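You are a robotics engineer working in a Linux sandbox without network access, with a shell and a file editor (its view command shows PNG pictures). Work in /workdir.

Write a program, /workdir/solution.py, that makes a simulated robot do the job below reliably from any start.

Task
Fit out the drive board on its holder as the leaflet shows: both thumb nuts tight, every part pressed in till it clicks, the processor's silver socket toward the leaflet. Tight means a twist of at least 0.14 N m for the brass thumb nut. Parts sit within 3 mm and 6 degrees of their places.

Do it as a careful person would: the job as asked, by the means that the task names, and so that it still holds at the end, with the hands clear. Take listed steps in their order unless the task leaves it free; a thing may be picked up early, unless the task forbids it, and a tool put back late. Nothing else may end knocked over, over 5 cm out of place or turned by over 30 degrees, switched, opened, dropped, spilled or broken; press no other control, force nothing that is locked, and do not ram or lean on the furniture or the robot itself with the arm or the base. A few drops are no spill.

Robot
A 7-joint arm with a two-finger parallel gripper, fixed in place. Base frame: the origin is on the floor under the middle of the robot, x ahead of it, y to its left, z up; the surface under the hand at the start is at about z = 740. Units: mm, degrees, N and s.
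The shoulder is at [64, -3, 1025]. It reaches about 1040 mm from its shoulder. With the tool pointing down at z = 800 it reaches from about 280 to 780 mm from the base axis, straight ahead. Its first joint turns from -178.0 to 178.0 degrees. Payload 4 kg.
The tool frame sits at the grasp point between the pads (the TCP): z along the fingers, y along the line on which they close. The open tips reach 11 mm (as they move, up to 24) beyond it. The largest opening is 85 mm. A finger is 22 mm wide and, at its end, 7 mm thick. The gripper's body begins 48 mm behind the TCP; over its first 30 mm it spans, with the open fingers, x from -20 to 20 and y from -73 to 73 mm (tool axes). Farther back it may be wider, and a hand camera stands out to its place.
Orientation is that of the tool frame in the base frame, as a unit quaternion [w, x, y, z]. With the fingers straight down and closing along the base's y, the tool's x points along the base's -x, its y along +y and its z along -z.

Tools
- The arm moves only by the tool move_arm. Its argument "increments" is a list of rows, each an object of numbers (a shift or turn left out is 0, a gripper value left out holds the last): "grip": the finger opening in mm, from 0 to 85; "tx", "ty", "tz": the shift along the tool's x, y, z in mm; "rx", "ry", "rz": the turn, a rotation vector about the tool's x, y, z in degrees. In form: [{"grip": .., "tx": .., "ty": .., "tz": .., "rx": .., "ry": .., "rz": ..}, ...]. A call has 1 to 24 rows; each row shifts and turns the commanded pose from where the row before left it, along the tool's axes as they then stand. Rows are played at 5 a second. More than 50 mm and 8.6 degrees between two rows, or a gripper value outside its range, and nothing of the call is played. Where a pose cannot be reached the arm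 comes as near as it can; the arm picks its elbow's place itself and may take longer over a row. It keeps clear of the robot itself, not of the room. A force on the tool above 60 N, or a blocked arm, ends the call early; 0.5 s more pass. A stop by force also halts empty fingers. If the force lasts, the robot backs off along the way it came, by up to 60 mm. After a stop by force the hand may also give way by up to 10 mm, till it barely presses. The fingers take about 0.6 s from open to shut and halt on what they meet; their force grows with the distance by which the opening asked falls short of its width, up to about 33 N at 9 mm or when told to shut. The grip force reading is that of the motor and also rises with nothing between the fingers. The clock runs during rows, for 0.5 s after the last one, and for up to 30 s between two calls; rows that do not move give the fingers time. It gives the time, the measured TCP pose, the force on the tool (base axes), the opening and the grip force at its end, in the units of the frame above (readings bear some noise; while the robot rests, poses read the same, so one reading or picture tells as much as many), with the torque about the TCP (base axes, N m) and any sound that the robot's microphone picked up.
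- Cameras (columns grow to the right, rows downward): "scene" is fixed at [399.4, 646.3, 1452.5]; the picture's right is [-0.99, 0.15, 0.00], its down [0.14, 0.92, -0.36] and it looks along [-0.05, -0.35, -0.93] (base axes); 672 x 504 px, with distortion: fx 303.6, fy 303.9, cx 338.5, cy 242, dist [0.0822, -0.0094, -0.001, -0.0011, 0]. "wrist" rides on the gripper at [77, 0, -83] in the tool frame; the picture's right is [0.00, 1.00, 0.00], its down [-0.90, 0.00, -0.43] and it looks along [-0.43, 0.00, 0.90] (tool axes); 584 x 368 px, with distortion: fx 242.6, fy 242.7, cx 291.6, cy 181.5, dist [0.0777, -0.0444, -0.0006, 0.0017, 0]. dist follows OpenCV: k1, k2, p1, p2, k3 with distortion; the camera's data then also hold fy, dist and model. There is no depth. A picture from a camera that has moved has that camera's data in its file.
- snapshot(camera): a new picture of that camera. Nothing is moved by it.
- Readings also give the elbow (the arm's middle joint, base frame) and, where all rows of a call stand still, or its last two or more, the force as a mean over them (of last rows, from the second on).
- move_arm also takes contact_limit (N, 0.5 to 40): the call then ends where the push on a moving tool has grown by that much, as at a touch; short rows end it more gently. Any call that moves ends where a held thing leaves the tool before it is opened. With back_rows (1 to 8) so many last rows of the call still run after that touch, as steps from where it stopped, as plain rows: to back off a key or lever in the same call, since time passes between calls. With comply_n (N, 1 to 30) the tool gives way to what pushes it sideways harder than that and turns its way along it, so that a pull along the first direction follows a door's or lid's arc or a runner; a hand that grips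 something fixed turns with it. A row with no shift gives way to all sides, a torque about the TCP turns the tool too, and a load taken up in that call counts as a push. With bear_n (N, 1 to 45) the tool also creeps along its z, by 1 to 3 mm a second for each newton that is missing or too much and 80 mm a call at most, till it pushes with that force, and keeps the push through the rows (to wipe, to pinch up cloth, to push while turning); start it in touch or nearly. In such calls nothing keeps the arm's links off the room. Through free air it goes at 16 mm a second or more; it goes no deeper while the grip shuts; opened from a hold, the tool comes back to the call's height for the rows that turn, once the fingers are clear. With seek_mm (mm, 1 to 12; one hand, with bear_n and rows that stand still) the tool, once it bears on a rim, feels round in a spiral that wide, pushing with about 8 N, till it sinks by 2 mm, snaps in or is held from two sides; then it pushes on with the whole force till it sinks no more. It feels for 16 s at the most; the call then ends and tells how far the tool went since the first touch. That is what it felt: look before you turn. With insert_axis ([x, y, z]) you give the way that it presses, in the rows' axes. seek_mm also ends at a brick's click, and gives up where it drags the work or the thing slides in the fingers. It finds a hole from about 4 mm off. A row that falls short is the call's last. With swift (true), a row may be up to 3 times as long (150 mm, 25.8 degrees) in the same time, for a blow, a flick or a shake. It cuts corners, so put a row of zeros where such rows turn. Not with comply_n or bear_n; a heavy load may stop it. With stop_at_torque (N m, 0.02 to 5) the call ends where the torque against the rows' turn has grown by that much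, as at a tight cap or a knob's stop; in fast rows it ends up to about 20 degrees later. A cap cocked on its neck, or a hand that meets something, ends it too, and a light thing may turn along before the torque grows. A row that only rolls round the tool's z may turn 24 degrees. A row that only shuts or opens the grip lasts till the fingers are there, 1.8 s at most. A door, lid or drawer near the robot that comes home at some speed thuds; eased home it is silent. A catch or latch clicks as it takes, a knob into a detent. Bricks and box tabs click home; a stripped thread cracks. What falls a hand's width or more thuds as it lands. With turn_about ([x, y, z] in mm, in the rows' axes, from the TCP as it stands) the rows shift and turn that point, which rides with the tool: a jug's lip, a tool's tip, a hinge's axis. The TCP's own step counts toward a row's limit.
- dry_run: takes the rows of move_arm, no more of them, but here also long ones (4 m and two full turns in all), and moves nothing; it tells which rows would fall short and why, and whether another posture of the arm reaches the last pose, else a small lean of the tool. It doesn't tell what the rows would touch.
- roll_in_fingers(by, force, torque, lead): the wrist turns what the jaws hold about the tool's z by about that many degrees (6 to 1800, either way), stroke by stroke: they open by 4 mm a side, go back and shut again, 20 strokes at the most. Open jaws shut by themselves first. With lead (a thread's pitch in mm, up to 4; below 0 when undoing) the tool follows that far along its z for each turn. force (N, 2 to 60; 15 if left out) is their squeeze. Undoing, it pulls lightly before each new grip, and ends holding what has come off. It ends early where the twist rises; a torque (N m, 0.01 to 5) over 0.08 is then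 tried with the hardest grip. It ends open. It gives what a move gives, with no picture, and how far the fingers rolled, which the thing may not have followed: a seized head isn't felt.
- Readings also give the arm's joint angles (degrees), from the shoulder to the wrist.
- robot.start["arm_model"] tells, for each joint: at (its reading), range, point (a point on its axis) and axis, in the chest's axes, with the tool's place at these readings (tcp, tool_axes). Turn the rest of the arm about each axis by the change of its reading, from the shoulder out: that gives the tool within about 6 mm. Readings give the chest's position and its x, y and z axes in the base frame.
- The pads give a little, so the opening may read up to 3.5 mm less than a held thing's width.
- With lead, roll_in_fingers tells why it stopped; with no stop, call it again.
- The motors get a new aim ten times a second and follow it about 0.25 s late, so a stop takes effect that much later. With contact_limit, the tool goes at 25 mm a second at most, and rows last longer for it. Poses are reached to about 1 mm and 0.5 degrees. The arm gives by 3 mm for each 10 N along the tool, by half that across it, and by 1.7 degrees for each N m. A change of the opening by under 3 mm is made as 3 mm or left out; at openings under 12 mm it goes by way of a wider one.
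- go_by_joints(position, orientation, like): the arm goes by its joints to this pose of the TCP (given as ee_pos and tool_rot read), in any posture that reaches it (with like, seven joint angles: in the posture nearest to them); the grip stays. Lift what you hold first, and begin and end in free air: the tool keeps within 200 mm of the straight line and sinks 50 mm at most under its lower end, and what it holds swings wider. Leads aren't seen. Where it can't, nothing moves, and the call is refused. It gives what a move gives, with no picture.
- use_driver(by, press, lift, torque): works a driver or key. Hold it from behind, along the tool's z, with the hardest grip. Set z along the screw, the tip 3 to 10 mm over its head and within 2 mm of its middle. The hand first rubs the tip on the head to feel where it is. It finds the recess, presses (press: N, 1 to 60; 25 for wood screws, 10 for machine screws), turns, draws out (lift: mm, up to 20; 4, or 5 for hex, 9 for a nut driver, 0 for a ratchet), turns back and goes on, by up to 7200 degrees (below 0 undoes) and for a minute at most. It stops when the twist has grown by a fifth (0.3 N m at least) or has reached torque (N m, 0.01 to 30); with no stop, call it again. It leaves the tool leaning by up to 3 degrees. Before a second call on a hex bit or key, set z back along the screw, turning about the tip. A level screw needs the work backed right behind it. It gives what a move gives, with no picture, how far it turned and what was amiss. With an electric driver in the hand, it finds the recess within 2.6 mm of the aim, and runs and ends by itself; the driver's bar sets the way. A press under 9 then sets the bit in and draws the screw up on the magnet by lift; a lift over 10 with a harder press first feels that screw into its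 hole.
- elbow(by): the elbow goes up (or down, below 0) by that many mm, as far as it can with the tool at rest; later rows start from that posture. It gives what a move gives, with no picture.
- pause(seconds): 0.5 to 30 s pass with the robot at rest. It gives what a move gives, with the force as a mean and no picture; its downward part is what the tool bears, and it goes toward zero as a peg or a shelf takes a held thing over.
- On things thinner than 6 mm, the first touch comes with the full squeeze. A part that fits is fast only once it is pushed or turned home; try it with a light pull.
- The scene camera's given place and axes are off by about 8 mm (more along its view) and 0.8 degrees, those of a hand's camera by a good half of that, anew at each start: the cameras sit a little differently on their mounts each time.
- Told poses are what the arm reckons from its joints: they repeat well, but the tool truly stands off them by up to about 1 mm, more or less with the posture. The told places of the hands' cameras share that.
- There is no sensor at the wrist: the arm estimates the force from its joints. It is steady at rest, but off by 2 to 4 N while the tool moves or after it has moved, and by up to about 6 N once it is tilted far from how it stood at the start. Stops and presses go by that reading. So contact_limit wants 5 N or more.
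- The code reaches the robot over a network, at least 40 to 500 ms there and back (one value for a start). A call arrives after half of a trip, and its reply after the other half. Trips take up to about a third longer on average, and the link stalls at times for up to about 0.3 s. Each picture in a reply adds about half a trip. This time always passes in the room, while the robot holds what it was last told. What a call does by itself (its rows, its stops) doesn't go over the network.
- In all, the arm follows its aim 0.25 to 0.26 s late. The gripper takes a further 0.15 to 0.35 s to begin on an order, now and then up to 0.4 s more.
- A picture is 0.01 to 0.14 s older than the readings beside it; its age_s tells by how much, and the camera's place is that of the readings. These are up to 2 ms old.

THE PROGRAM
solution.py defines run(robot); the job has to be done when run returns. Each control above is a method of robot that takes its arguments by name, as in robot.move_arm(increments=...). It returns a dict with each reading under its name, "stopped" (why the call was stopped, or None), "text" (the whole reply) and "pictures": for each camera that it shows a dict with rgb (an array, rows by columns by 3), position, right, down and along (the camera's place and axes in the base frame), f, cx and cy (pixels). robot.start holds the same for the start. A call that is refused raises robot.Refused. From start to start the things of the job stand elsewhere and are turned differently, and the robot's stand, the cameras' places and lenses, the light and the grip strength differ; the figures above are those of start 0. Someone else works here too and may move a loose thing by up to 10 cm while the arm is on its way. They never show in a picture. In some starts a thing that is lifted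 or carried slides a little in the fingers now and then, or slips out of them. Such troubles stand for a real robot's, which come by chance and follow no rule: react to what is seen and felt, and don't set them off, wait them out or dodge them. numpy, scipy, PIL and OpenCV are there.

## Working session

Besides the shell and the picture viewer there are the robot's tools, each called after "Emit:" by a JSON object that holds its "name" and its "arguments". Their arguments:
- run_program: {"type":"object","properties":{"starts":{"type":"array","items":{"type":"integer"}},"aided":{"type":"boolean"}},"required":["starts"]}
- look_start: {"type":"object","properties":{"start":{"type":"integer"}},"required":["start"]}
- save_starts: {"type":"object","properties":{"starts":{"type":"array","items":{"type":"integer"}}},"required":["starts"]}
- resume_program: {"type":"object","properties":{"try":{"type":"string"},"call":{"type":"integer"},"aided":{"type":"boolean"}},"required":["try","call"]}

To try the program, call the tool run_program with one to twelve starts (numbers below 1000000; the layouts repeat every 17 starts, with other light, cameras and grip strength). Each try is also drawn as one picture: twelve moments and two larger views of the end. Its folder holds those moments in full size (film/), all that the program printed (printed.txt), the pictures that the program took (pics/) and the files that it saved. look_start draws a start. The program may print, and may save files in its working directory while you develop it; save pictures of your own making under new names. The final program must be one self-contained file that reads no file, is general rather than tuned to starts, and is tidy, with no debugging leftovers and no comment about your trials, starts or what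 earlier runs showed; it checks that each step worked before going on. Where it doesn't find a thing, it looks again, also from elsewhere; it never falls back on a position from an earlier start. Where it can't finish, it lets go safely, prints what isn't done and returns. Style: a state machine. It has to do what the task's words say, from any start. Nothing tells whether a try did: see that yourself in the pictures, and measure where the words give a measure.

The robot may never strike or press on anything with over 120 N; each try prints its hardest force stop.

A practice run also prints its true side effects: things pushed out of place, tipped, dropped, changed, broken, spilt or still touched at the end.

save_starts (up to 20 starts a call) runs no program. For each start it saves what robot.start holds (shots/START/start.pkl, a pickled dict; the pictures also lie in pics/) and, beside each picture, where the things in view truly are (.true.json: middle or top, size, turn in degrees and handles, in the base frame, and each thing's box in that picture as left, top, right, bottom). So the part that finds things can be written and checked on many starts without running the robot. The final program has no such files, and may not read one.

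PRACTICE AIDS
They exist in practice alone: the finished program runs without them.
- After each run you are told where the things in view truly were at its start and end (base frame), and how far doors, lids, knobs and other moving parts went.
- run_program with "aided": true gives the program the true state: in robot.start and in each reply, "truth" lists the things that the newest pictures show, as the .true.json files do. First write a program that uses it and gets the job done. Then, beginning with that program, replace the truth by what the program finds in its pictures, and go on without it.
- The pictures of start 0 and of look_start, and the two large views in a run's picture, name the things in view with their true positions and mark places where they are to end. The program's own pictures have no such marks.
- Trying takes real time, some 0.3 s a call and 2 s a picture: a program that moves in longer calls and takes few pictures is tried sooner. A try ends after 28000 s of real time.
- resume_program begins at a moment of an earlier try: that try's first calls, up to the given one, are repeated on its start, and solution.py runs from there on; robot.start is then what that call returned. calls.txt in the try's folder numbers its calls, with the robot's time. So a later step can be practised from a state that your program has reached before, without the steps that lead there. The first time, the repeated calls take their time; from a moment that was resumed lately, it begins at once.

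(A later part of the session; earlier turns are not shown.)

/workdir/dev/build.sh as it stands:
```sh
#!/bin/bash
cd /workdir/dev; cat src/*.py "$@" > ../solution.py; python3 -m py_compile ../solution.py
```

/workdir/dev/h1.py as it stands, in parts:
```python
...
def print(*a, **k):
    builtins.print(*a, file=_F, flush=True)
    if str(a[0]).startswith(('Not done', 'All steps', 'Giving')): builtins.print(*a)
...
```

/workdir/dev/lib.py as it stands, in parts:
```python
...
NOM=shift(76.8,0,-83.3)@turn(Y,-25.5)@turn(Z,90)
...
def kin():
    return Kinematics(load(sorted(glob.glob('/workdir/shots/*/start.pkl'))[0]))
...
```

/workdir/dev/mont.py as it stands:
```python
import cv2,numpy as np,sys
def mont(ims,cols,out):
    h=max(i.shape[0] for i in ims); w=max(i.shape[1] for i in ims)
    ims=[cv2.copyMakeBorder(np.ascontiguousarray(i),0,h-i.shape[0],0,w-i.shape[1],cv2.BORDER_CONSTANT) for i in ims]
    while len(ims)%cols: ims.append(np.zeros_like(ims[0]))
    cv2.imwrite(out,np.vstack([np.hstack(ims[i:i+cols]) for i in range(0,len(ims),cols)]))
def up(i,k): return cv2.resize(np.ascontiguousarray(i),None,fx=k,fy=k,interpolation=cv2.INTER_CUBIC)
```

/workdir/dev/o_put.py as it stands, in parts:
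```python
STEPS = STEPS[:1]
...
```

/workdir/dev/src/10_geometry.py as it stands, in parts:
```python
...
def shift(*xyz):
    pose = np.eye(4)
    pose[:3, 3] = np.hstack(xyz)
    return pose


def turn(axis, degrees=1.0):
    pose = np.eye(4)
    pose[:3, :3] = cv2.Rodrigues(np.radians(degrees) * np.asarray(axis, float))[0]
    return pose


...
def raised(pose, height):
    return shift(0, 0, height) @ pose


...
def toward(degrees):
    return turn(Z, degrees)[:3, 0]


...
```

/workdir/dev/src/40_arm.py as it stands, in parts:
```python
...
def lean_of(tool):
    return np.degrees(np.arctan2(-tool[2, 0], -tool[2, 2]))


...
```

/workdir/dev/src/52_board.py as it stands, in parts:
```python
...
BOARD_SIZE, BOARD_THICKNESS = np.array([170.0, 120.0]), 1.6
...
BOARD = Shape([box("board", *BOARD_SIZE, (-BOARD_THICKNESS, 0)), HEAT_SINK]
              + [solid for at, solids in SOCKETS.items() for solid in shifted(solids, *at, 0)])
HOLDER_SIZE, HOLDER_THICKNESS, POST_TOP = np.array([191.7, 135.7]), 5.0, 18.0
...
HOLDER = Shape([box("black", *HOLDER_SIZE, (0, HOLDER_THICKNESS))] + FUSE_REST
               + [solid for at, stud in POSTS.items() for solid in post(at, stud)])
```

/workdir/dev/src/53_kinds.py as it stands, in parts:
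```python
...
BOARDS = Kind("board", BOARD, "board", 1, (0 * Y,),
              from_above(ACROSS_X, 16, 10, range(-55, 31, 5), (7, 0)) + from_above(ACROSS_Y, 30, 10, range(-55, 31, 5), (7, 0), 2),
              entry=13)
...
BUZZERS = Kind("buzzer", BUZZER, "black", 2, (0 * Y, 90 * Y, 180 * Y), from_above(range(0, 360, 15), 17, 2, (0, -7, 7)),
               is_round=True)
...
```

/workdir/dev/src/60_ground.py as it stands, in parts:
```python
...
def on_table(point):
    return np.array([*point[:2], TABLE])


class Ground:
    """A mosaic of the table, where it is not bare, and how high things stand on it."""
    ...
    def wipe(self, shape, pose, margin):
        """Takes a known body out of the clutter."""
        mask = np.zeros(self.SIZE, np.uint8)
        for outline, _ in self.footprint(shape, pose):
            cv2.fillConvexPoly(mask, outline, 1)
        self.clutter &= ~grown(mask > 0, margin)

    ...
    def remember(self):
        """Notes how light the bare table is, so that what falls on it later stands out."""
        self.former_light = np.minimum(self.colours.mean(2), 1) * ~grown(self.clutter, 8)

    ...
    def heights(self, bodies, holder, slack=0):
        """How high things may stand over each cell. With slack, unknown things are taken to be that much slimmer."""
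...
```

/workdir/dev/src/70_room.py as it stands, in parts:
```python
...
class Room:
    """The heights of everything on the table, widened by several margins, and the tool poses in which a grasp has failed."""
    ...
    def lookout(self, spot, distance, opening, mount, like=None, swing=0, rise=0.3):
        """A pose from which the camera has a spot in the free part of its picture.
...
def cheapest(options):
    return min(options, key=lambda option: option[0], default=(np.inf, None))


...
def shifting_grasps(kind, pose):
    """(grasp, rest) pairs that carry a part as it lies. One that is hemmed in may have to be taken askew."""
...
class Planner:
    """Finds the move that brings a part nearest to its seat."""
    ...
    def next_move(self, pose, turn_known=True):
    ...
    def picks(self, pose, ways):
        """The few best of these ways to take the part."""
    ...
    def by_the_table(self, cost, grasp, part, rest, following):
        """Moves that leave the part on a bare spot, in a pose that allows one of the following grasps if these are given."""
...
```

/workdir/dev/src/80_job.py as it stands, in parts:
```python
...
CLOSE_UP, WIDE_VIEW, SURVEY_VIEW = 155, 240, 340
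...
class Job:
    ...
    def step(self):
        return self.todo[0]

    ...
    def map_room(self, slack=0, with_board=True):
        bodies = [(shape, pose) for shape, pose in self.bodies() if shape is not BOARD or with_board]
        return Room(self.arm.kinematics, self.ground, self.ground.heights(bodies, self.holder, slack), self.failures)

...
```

Emit:
{"name": "run_program", "arguments": {"starts": [141,79,54], "aided": true}}

```text
start 141: the program ran to its end; ended at 172 s after 91 calls; force stops 0; side effects: none; picture: runs/060_start141/film.png
truly, at the start (base frame, mm): green drive board middle [752.0, 486.0, 754.0], turned 30.0 degrees; brass thumb nut middle [462.0, 184.0, 747.0], turned 46.0 degrees; brass thumb nut middle [550.0, 116.0, 747.0], turned -68.0 degrees; blue processor module middle [475.0, 128.0, 747.0], turned -20.0 degrees; red motor driver middle [720.0, 248.0, 747.0], turned 178.0 degrees; purple motor driver middle [646.0, 11.0, 747.0], turned 152.0 degrees; white motor driver middle [514.0, 379.0, 747.0], turned 166.0 degrees; orange relay middle [519.0, 243.0, 748.0], turned 46.0 degrees; round buzzer middle [524.0, 66.0, 749.0], turned 73.0 degrees; yellow fuse middle [744.0, -34.0, 742.0], turned -166.0 degrees; green terminal block middle [745.0, 111.0, 746.0], turned 100.0 degrees; green terminal block middle [595.0, 66.0, 746.0], turned 34.0 degrees; grey speed knob middle [684.0, 74.0, 748.0], turned -32.0 degrees; small gripper middle [565.0, -105.0, 801.0], turned -90.0 degrees; wooden gripper stand middle [565.0, -105.0, 786.0], turned -90.0 degrees; servo controller middle [655.0, -105.0, 751.0], turned -90.0 degrees
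truly, at the end (base frame, mm): green drive board middle [619.0, 245.0, 772.0], turned -90.0 degrees; brass thumb nut middle [462.0, 184.0, 747.0], turned 46.0 degrees; brass thumb nut middle [550.0, 116.0, 747.0], turned -68.0 degrees; blue processor module middle [475.0, 128.0, 747.0], turned -20.0 degrees; red motor driver middle [720.0, 248.0, 747.0], turned 178.0 degrees; purple motor driver middle [646.0, 11.0, 747.0], turned 152.0 degrees; white motor driver middle [514.0, 379.0, 747.0], turned 166.0 degrees; orange relay middle [519.0, 243.0, 748.0], turned 46.0 degrees; round buzzer middle [524.0, 66.0, 749.0], turned 73.0 degrees; yellow fuse middle [744.0, -34.0, 742.0], turned -166.0 degrees; green terminal block middle [745.0, 111.0, 746.0], turned 100.0 degrees; green terminal block middle [595.0, 66.0, 746.0], turned 34.0 degrees; grey speed knob middle [684.0, 74.0, 748.0], turned -32.0 degrees
All steps are done.

start 79: the program ran to its end; ended at 222 s after 114 calls; force stops 0; side effects: none; picture: runs/060_start79/film.png
truly, at the start (base frame, mm): green drive board middle [662.0, 524.0, 754.0], turned 146.0 degrees; brass thumb nut middle [428.0, 385.0, 747.0], turned 8.0 degrees; brass thumb nut middle [435.0, 454.0, 747.0], turned 129.0 degrees; blue processor module middle [381.0, 290.0, 747.0], turned 2.0 degrees; red motor driver middle [454.0, 331.0, 747.0], turned 11.0 degrees; purple motor driver middle [543.0, 60.0, 747.0], turned 61.0 degrees; white motor driver middle [448.0, 56.0, 747.0], turned -74.0 degrees; orange relay middle [751.0, 254.0, 748.0], turned -50.0 degrees; round buzzer middle [632.0, 80.0, 749.0], turned -72.0 degrees; yellow fuse middle [567.0, 140.0, 745.0], turned -51.0 degrees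; green terminal block middle [495.0, 54.0, 746.0], turned 166.0 degrees; green terminal block middle [554.0, 14.0, 746.0], turned -114.0 degrees; grey speed knob middle [718.0, 113.0, 748.0], turned -89.0 degrees; grey fuse stand middle [690.0, 170.0, 744.0], turned -90.0 degrees
truly, at the end (base frame, mm): green drive board middle [569.0, 245.0, 772.0], turned -90.0 degrees; brass thumb nut middle [428.0, 385.0, 747.0], turned 8.0 degrees; brass thumb nut middle [435.0, 454.0, 747.0], turned 129.0 degrees; blue processor module middle [381.0, 290.0, 747.0], turned 2.0 degrees; red motor driver middle [454.0, 331.0, 747.0], turned 11.0 degrees; purple motor driver middle [543.0, 60.0, 747.0], turned 61.0 degrees; white motor driver middle [448.0, 56.0, 747.0], turned -74.0 degrees; orange relay middle [751.0, 254.0, 748.0], turned -50.0 degrees; round buzzer middle [632.0, 80.0, 749.0], turned -72.0 degrees; yellow fuse middle [567.0, 140.0, 745.0], turned -51.0 degrees; green terminal block middle [495.0, 54.0, 746.0], turned 166.0 degrees; green terminal block middle [554.0, 14.0, 746.0], turned -114.0 degrees; grey speed knob middle [718.0, 113.0, 748.0], turned -89.0 degrees; grey fuse stand middle [690.0, 170.0, 744.0], turned -90.0 degrees
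truly, parts that move: flat brown box lid flap turns from 90 (shut) to 0 (open) degrees: 0 at the start, 0 to 0 on the way, 0 at the end
All steps are done.

start 54: the program ran to its end; ended at 206 s after 110 calls; force stops 0; side effects: none; picture: runs/060_start54/film.png
truly, at the start (base frame, mm): green drive board middle [738.0, 369.0, 754.0], turned 51.0 degrees; brass thumb nut middle [829.0, -62.0, 747.0], turned 134.0 degrees; brass thumb nut middle [510.0, 157.0, 747.0], turned -115.0 degrees; blue processor module middle [505.0, 22.0, 747.0], turned -99.0 degrees; red motor driver middle [760.0, -39.0, 747.0], turned 106.0 degrees; purple motor driver middle [755.0, 228.0, 747.0], turned 111.0 degrees; white motor driver middle [577.0, -73.0, 747.0], turned 154.0 degrees; orange relay middle [651.0, -112.0, 748.0], turned -95.0 degrees; round buzzer middle [540.0, 108.0, 749.0], turned 31.0 degrees; yellow fuse middle [771.0, 133.0, 742.0], turned 108.0 degrees; green terminal block middle [604.0, -159.0, 746.0], turned 103.0 degrees; green terminal block middle [519.0, -124.0, 746.0], turned 54.0 degrees; grey speed knob middle [465.0, -54.0, 748.0], turned 88.0 degrees
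truly, at the end (base frame, mm): green drive board middle [669.0, 95.0, 772.0], turned -90.0 degrees; brass thumb nut middle [829.0, -62.0, 747.0], turned 134.0 degrees; brass thumb nut middle [510.0, 157.0, 747.0], turned -115.0 degrees; blue processor module middle [505.0, 22.0, 747.0], turned -99.0 degrees; red motor driver middle [760.0, -39.0, 747.0], turned 106.0 degrees; purple motor driver middle [755.0, 228.0, 747.0], turned 111.0 degrees; white motor driver middle [577.0, -73.0, 747.0], turned 154.0 degrees; orange relay middle [651.0, -112.0, 748.0], turned -95.0 degrees; round buzzer middle [540.0, 108.0, 749.0], turned 31.0 degrees; yellow fuse middle [771.0, 133.0, 742.0], turned 108.0 degrees; green terminal block middle [604.0, -159.0, 746.0], turned 103.0 degrees; green terminal block middle [519.0, -124.0, 746.0], turned 54.0 degrees; grey speed knob middle [465.0, -54.0, 748.0], turned 88.0 degrees
truly, parts that move: flat brown box lid flap turns from 90 (shut) to 0 (open) degrees: 0 at the start, 0 to 0 on the way, 0 at the end; flat brown box right lid wing turns from 90 (shut) to 0 (open) degrees: 0 at the start, 0 to 0 on the way, 0 at the end; flat brown box lid turns from 90 (shut) to 0 (open) degrees: 0 at the start, 0 to 0 on the way, 0 at the end
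All steps are done.
```

```bash
cd /workdir/dev; for s in 141 79 54; do echo == $s; grep -v "holder" ../runs/060_start$s/dbg.txt | cut -c1-170; done
```

```text
== 141
[10 v0] survey board
[122] plan board: FIT c16 w30 lean -25>-25 from [749.5  486.34] to [617.3  245.37]
   v22 refit (array([-0.6 , -0.25,  0.57, -0.06,  0.22,  0.01]), 'err [-2.9  -0.22 -1.06] yaw 30.0 tilt 0') flaw 0
   gripped 30.0 34 [-0.41 -0.   -0.4  -0.    0.22 -0.  ]
   v23 align share 0.81 [ 0.33 -0.29  1.07 -0.06  0.67  0.08] 30.0 err [-2.78  0.01  0.98] yaw -90.0 tilt 0
   insert 5 0 at [-0.8 -0.9 11.5] F [ 0.4 -0.4  2.1] w 30.0
   insert 5 2 at [-0.4 -0.1  9.5] F [ 2.2  0.9 -1.7] w 30.0
   lay_board 5 0 at [-0.2 -0.4  0.8] F [ 2.  -0.8  1.6] w 30.0
Fitted: board
elbows 17 [24.8  18.1   0.24] [53.6  22.7   0.95]
[166 v25] finish 
All steps are done.
end t 171.5 cpu 10
== 79
[9 v0] survey board
[127] plan board: put c32 w16 lean -50>-50 from [660.29 524.84] to [580.02 480.09]
   v23 refit (array([ 0.18, -0.08,  0.79, -0.05, -0.24,  0.01]), 'err [-1.83  0.89 -0.41] yaw 146.0 tilt 0') flaw 0
   POSTURE 135.0 [606.05 442.21 795.15] [ -3.8  74.9 -61.7  98.2 -43.  -27.  102.6] [  30.   54.    0.  100. -134.   29.  155.]
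   gripped 15.5 18 [ 0.    0.21 -0.23 -0.03  0.    0.  ]
   POSTURE 154.1 [644.13 514.05 775.01] [ 13.1  69.8 -40.9  82.2 -33.3 -11.9  77.4] [  35.   61.    0.   83. -126.   21.  142.]
[176] plan board: FIT c1 w16 lean -0>-0 from [579.63 480.36] to [568.42 246.05]
   v26 refit (array([ 0.27,  0.08,  1.87,  0.06, -0.5 , -0.22]), 'err [-1.64  0.36 -0.37] yaw 170.0 tilt 0') flaw 0
   gripped 16.0 18 [ 0.    0.87  0.18  0.19 -0.    0.  ]
   v27 align share 0.80 [-0.08 -1.44  0.8  -0.32  0.04  0.06] 15.5 err [-1.5   0.91  0.17] yaw -90.0 tilt 0
   insert 5 0 at [-0.6 -0.4 10.5] F [ 1.   1.3 -0.7] w 15.5
   insert 5 2 at [-0.6 -0.5  7.7] F [ 0.3  1.2 -3. ] w 16.0
   lay_board 5 0 at [-0.5 -0.3  0.1] F [ 0.  -0.7  1.8] w 16.0
Fitted: board
elbows 18 [28.8  16.95  0.32] [61.7  61.7   0.88]
[217 v29] finish 
All steps are done.
end t 222.1 cpu 13
== 54
[8 v0] survey board
[130] plan board: put c31 w16 lean -50>-50 from [737.66 371.87] to [600.04 339.99]
   v23 refit (array([ 0.02,  0.01, -0.27, -0.03,  0.07, -0.02]), 'err [-0.37  2.91 -0.53] yaw 51.0 tilt 0') flaw 0
   gripped 15.7 16 [ 0.   -0.44  0.09  0.44 -0.   -0.  ]
[162] plan board: FIT c0 w16 lean -0>-0 from [600.83 339.62] to [669.95  97.76]
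   v26 refit (array([ 0.11, -0.37,  0.49, -0.15,  0.09,  0.01]), 'err [ 0.16  2.37 -0.09] yaw 39.0 tilt 0') flaw 0
   gripped 15.7 16 [ 0.    0.53 -0.2   0.11 -0.    0.  ]
   v27 align share 0.85 [ 0.05 -0.1   0.27  0.08  0.01 -0.03] 15.7 err [0.1  2.58 0.21] yaw -90.0 tilt 0
   insert 5 0 at [-0.8 -0.   9.5] F [ 0.4 -0.4 -1. ] w 15.7
   lay_board 5 0 at [-0.8  0.1 -0.3] F [-1.6  0.2  3. ] w 15.7
Fitted: board
elbows 20 [28.15 17.25  0.3 ] [55.3  39.7   0.71]
[200 v29] finish 
All steps are done.
end t 205.5 cpu 14
```

```bash
cd /workdir/dev; export OMP_NUM_THREADS=1; cat > t48.py <<'E'
from lib import *
K=kin(); g=Ground(); g.clutter[:]=False; rng=np.random.default_rng(0)
H=shift(720,195,740)@turn(Z,-90); B=raised(H,POST_TOP+BOARD_THICKNESS)
room=Room(K,g,g.heights([(HOLDER,H),(BOARD,B)],H),[])
for st in STEPS[1:]:
    k=st.kind
    if st.name.startswith(('second','purple','white')): continue
    out=[]
    for d in (190,220,250,880,920,950):
        o=''
        for n in range(4):
            spot=on_table(K.shoulder+d*toward(35 if d>400 else 0))
            pose=shift(spot)@turn(Z,rng.uniform(0,360))@k.rests[0]
            m=Planner(room,k,B@st.seat,H).next_move(pose,k is not BUZZERS)
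            try: room.lookout(spot,CLOSE_UP,30,NOM)
            except OutOfReach: o+='L'
            o+='-' if m is None else 'F' if m.to_seat else 'p'
        out.append(f'{d}:{o}')
    print(k.name,out,flush=True)
E
timeout 570 python3 t48.py
```

```text
thumb nut ['190:pppp', '220:pppp', '250:pppp', '880:pppp', '920:pppp', '950:pppp']
processor ['190:pppp', '220:pppp', '250:FppF', '880:pppp', '920:pppp', '950:pppp']
red driver ['190:pppp', '220:pppp', '250:pppp', '880:pppp', '920:pppp', '950:pppp']
buzzer ['190:pppp', '220:pppp', '250:pppp', '880:pppp', '920:pppp', '950:pppp']
relay ['190:pppp', '220:pppp', '250:pppp', '880:pppp', '920:pppp', '950:pppp']
fuse ['190:ppFp', '220:FFFF', '250:FFpp', '880:pFpp', '920:pFpp', '950:pppp']
terminal block ['190:pppp', '220:pppp', '250:pppp', '880:pppp', '920:pppp', '950:pppp']
knob ['190:pppp', '220:pppp', '250:pppp', '880:pppp', '920:pppp', '950:pppp']
```

```bash
cd /workdir/dev; cat o_fastnut.py o_goon.py; cat > o_far.py <<'E'


STEPS = tuple(STEPS[i] for i in (0, 1, 3, 4, 7, 8, 9, 10, 12))
_cm = Job.choose_move
def _choose(job):
    kind = job.step.kind
    if job.picks == 1 and kind is not BOARDS:
        spot = on_table(job.arm.kinematics.shoulder + (905 + 5 * len(job.done)) * toward(48))
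        job.ground.wipe(kind.shape, job.part, 5); job.ground.remember()
        keep = job.ground.clutter.copy()
        job.ground.wipe(BOARD, shift(spot), 90)
        job.room = job.map_room()
        p = Planner(job.room, kind, job.seat, job.holder)
        job.room.free_spots = lambda *a: [spot]
        ways = lambda k, pose: [(g, r) for g, r in shifting_grasps(k, pose) if lean_of(pose @ g.tool) < -45]
        m = cheapest(m for pick in p.picks(job.part, ways) for m in p.by_the_table(*pick, None))
        if m[0] < np.inf: return m
        print('   no far put')
    return _cm(job)
Job.choose_move = _choose
E
./build.sh h1.py o_far.py o_goon.py
```

```text
def _fast(job):
    tool = job.move.goal @ job.move.grasp.tool
    tool = tool @ turn(Z, job.arm.kinematics.joints(tool)[6] - ROLL_START)
    job.arm.roll(raised(tool, NUT_PITCH * 6 - 1), 360, LIGHT_SQUEEZE, FIRM_TORQUE, NUT_PITCH)
    return job.next_step
Job.tighten = _fast

def _run_on(self):
    DEV['job'] = self
    state = self.begin
    while state:
        try:
            state = state()
        except (Interrupted, self.robot.Refused) as trouble:
            print(f"Interrupted: {trouble}")
            self.mishaps += 1
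            state = self.recover if self.mishaps < 6 else self.next_step
            if state == self.next_step and self.hold is not None: self.let_go()
        except GiveUp as reason:
            print(f"Giving up: {reason}")
            state = self.next_step if self.holder is not None else self.finish
    print('end t', DEV['t'], 'cpu', round(time.process_time()))
Job.run = _run_on
```

Emit:
{"name": "run_program", "arguments": {"starts": [54,52,57,75], "aided": true}}

```text
start 54: the program ran to its end; ended at 2738 s after 1397 calls; force stops 0; side effects: none; picture: runs/061_start54/film.png
truly, at the start (base frame, mm): green drive board middle [738.0, 369.0, 754.0], turned 51.0 degrees; brass thumb nut middle [829.0, -62.0, 747.0], turned 134.0 degrees; brass thumb nut middle [510.0, 157.0, 747.0], turned -115.0 degrees; blue processor module middle [505.0, 22.0, 747.0], turned -99.0 degrees; red motor driver middle [760.0, -39.0, 747.0], turned 106.0 degrees; purple motor driver middle [755.0, 228.0, 747.0], turned 111.0 degrees; white motor driver middle [577.0, -73.0, 747.0], turned 154.0 degrees; orange relay middle [651.0, -112.0, 748.0], turned -95.0 degrees; round buzzer middle [540.0, 108.0, 749.0], turned 31.0 degrees; yellow fuse middle [771.0, 133.0, 742.0], turned 108.0 degrees; green terminal block middle [604.0, -159.0, 746.0], turned 103.0 degrees; green terminal block middle [519.0, -124.0, 746.0], turned 54.0 degrees; grey speed knob middle [465.0, -54.0, 748.0], turned 88.0 degrees
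truly, at the end (base frame, mm): green drive board middle [669.0, 96.0, 772.0], turned -90.0 degrees; brass thumb nut middle [619.0, 171.0, 767.0], turned -91.0 degrees; red motor driver middle [712.0, 704.0, 751.0], turned -148.0 degrees; purple motor driver middle [755.0, 228.0, 747.0], turned 111.0 degrees; white motor driver middle [577.0, -73.0, 747.0], turned 154.0 degrees; yellow fuse middle [668.0, 24.0, 771.0], turned -90.0 degrees; green terminal block middle [625.0, 128.0, 773.0], turned -90.0 degrees; green terminal block middle [519.0, -124.0, 746.0], turned 54.0 degrees
truly, parts that move: flat brown box lid flap turns from 90 (shut) to 0 (open) degrees: 0 at the start, 0 to 0 on the way, 0 at the end; flat brown box right lid wing turns from 90 (shut) to 0 (open) degrees: 0 at the start, 0 to 0 on the way, 0 at the end; flat brown box lid turns from 90 (shut) to 0 (open) degrees: 0 at the start, 0 to 0 on the way, 0 at the end; flat brown box left lid wing turns from 90 (shut) to 0 (open) degrees: 0 at the start, 0 to 0 on the way, 0 at the end
Giving up: the processor is not to be seen
Giving up: the red driver is not to be seen
Giving up: the buzzer is not to be seen
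Giving up: the relay is not to be seen
Giving up: the knob is not to be seen
All steps are done.

start 52: the program ran to its end; ended at 1900 s after 863 calls; force stops 0; side effects: none; picture: runs/061_start52/film.png
truly, at the start (base frame, mm): green drive board middle [473.0, 274.0, 754.0], turned -99.0 degrees; brass thumb nut middle [841.0, 381.0, 747.0], turned -128.0 degrees; brass thumb nut middle [658.0, 385.0, 747.0], turned -125.0 degrees; blue processor module middle [470.0, 136.0, 747.0], turned 13.0 degrees; red motor driver middle [750.0, 195.0, 747.0], turned -116.0 degrees; purple motor driver middle [842.0, 111.0, 747.0], turned 4.0 degrees; white motor driver middle [707.0, -84.0, 747.0], turned -45.0 degrees; orange relay middle [465.0, 67.0, 748.0], turned 35.0 degrees; round buzzer middle [500.0, 17.0, 749.0], turned 98.0 degrees; yellow fuse middle [815.0, 192.0, 742.0], turned -98.0 degrees; green terminal block middle [675.0, 35.0, 746.0], turned -142.0 degrees; green terminal block middle [634.0, -95.0, 746.0], turned -120.0 degrees; grey speed knob middle [554.0, 151.0, 748.0], turned 62.0 degrees
truly, at the end (base frame, mm): green drive board middle [669.0, 196.0, 772.0], turned -90.0 degrees; brass thumb nut middle [619.0, 271.0, 767.0], turned -34.0 degrees; brass thumb nut middle [658.0, 385.0, 747.0], turned -125.0 degrees; blue processor module middle [672.0, 262.0, 769.0], turned -90.0 degrees; red motor driver middle [707.0, 240.0, 773.0], turned 90.0 degrees; purple motor driver middle [842.0, 111.0, 747.0], turned 4.0 degrees; white motor driver middle [707.0, -84.0, 747.0], turned -45.0 degrees; orange relay middle [668.0, 154.0, 773.0], turned -90.0 degrees; round buzzer middle [669.0, 226.0, 771.0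], turned -90.0 degrees; yellow fuse middle [668.0, 124.0, 772.0], turned -90.0 degrees; green terminal block middle [625.0, 228.0, 773.0], turned -90.0 degrees; green terminal block middle [634.0, -95.0, 746.0], turned -120.0 degrees; grey speed knob middle [627.0, 154.0, 775.0], turned 106.0 degrees
truly, parts that move: flat brown box lid flap turns from 90 (shut) to 0 (open) degrees: 0 at the start, 0 to 0 on the way, 0 at the end; flat brown box lid turns from 90 (shut) to 0 (open) degrees: 0 at the start, 0 to 0 on the way, 0 at the end; flat brown box left lid wing turns from 90 (shut) to 0 (open) degrees: 0 at the start, 0 to 0 on the way, 0 at the end; flat brown box right lid wing turns from 90 (shut) to 0 (open) degrees: 0 at the start, 0 to 0 on the way, 0 at the end
All steps are done.

start 57: the program ran to its end; ended at 2341 s after 926 calls; force stops 0; side effects: none; picture: runs/061_start57/film.png
truly, at the start (base frame, mm): green drive board middle [497.0, 309.0, 754.0], turned 153.0 degrees; brass thumb nut middle [485.0, 130.0, 747.0], turned -67.0 degrees; brass thumb nut middle [749.0, 29.0, 747.0], turned 113.0 degrees; blue processor module middle [537.0, -126.0, 747.0], turned 20.0 degrees; red motor driver middle [617.0, -78.0, 747.0], turned -171.0 degrees; purple motor driver middle [744.0, -48.0, 747.0], turned 145.0 degrees; white motor driver middle [594.0, -173.0, 747.0], turned 171.0 degrees; orange relay middle [373.0, -124.0, 748.0], turned 101.0 degrees; round buzzer middle [637.0, 222.0, 749.0], turned 173.0 degrees; yellow fuse middle [725.0, 209.0, 742.0], turned 58.0 degrees; green terminal block middle [681.0, 236.0, 746.0], turned 107.0 degrees; green terminal block middle [468.0, 9.0, 746.0],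 turned -92.0 degrees; grey speed knob middle [608.0, -123.0, 748.0], turned -150.0 degrees; grey fuse stand middle [690.0, 20.0, 744.0], turned -90.0 degrees
truly, at the end (base frame, mm): green drive board middle [569.0, 96.0, 772.0], turned -90.0 degrees; brass thumb nut middle [485.0, 130.0, 747.0], turned -67.0 degrees; brass thumb nut middle [519.0, 171.0, 767.0], turned 52.0 degrees; blue processor module middle [572.0, 162.0, 769.0], turned -90.0 degrees; red motor driver middle [607.0, 140.0, 773.0], turned 91.0 degrees; purple motor driver middle [744.0, -48.0, 747.0], turned 145.0 degrees; white motor driver middle [594.0, -173.0, 747.0], turned 171.0 degrees; orange relay middle [568.0, 54.0, 773.0], turned -90.0 degrees; round buzzer middle [569.0, 126.0, 771.0], turned -90.0 degrees; yellow fuse middle [568.0, 24.0, 772.0], turned -90.0 degrees; green terminal block middle [676.0, 240.0, 746.0], turned 111.0 degrees; green terminal block middle [525.0, 128.0, 773.0], turned 90.0 degrees; grey speed knob middle [527.0, 54.0, 775.0], turned 104.0 degrees
truly, parts that move: flat brown box lid flap turns from 90 (shut) to 0 (open) degrees: 0 at the start, 0 to 0 on the way, 0 at the end; flat brown box right lid wing turns from 90 (shut) to 0 (open) degrees: 0 at the start, 0 to 0 on the way, 0 at the end; flat brown box lid turns from 90 (shut) to 0 (open) degrees: 0 at the start, 0 to 0 on the way, 0 at the end; flat brown box left lid wing turns from 90 (shut) to 0 (open) degrees: 0 at the start, 0 to 0 on the way, 0 at the end
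All steps are done.

start 75: the program ran to its end; ended at 2506 s after 932 calls; force stops 0; side effects: none; picture: runs/061_start75/film.png
truly, at the start (base frame, mm): green drive board middle [530.0, 345.0, 754.0], turned -40.0 degrees; brass thumb nut middle [672.0, 322.0, 747.0], turned -98.0 degrees; brass thumb nut middle [648.0, -93.0, 747.0], turned -34.0 degrees; blue processor module middle [476.0, -54.0, 747.0], turned -1.0 degrees; red motor driver middle [526.0, -50.0, 747.0], turned -11.0 degrees; purple motor driver middle [409.0, 90.0, 747.0], turned 67.0 degrees; white motor driver middle [359.0, -96.0, 747.0], turned -120.0 degrees; orange relay middle [677.0, 82.0, 748.0], turned -124.0 degrees; round buzzer middle [562.0, -190.0, 749.0], turned -167.0 degrees; yellow fuse middle [603.0, -173.0, 742.0], turned -145.0 degrees; green terminal block middle [741.0, -88.0, 746.0], turned 56.0 degrees; green terminal block middle [367.0, -26.0, 746.0], turned 51.0 degrees; grey speed knob middle [418.0, 142.0, 748.0], turned 65.0 degrees; grey fuse stand middle [690.0, 20.0, 744.0], turned -90.0 degrees; board leaflet middle [882.0, 105.0, 873.0], turned -91.0 degrees
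truly, at the end (base frame, mm): green drive board middle [569.0, 95.0, 772.0], turned -90.0 degrees; brass thumb nut middle [672.0, 322.0, 747.0], turned -98.0 degrees; brass thumb nut middle [519.0, 171.0, 767.0], turned -137.0 degrees; blue processor module middle [572.0, 161.0, 769.0], turned -90.0 degrees; red motor driver middle [607.0, 139.0, 773.0], turned -90.0 degrees; purple motor driver middle [409.0, 90.0, 747.0], turned 67.0 degrees; white motor driver middle [359.0, -96.0, 747.0], turned -120.0 degrees; orange relay middle [568.0, 53.0, 773.0], turned -90.0 degrees; round buzzer middle [598.0, 417.0, 749.0], turned 61.0 degrees; yellow fuse middle [568.0, 23.0, 772.0], turned -91.0 degrees; green terminal block middle [741.0, -88.0, 746.0], turned 56.0 degrees; green terminal block middle [525.0, 127.0, 773.0], turned -90.0 degrees; grey speed knob middle [527.0, 53.0, 775.0], turned 110.0 degrees
truly, parts that move: flat brown box lid flap turns from 90 (shut) to 0 (open) degrees: 0 at the start, 0 to 0 on the way, 0 at the end; flat brown box right lid wing turns from 90 (shut) to 0 (open) degrees: 0 at the start, 0 to 0 on the way, 0 at the end; flat brown box lid turns from 90 (shut) to 0 (open) degrees: 0 at the start, 0 to 0 on the way, 0 at the end; flat brown box left lid wing turns from 90 (shut) to 0 (open) degrees: 0 at the start, 0 to 0 on the way, 0 at the end
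All steps are done.
```

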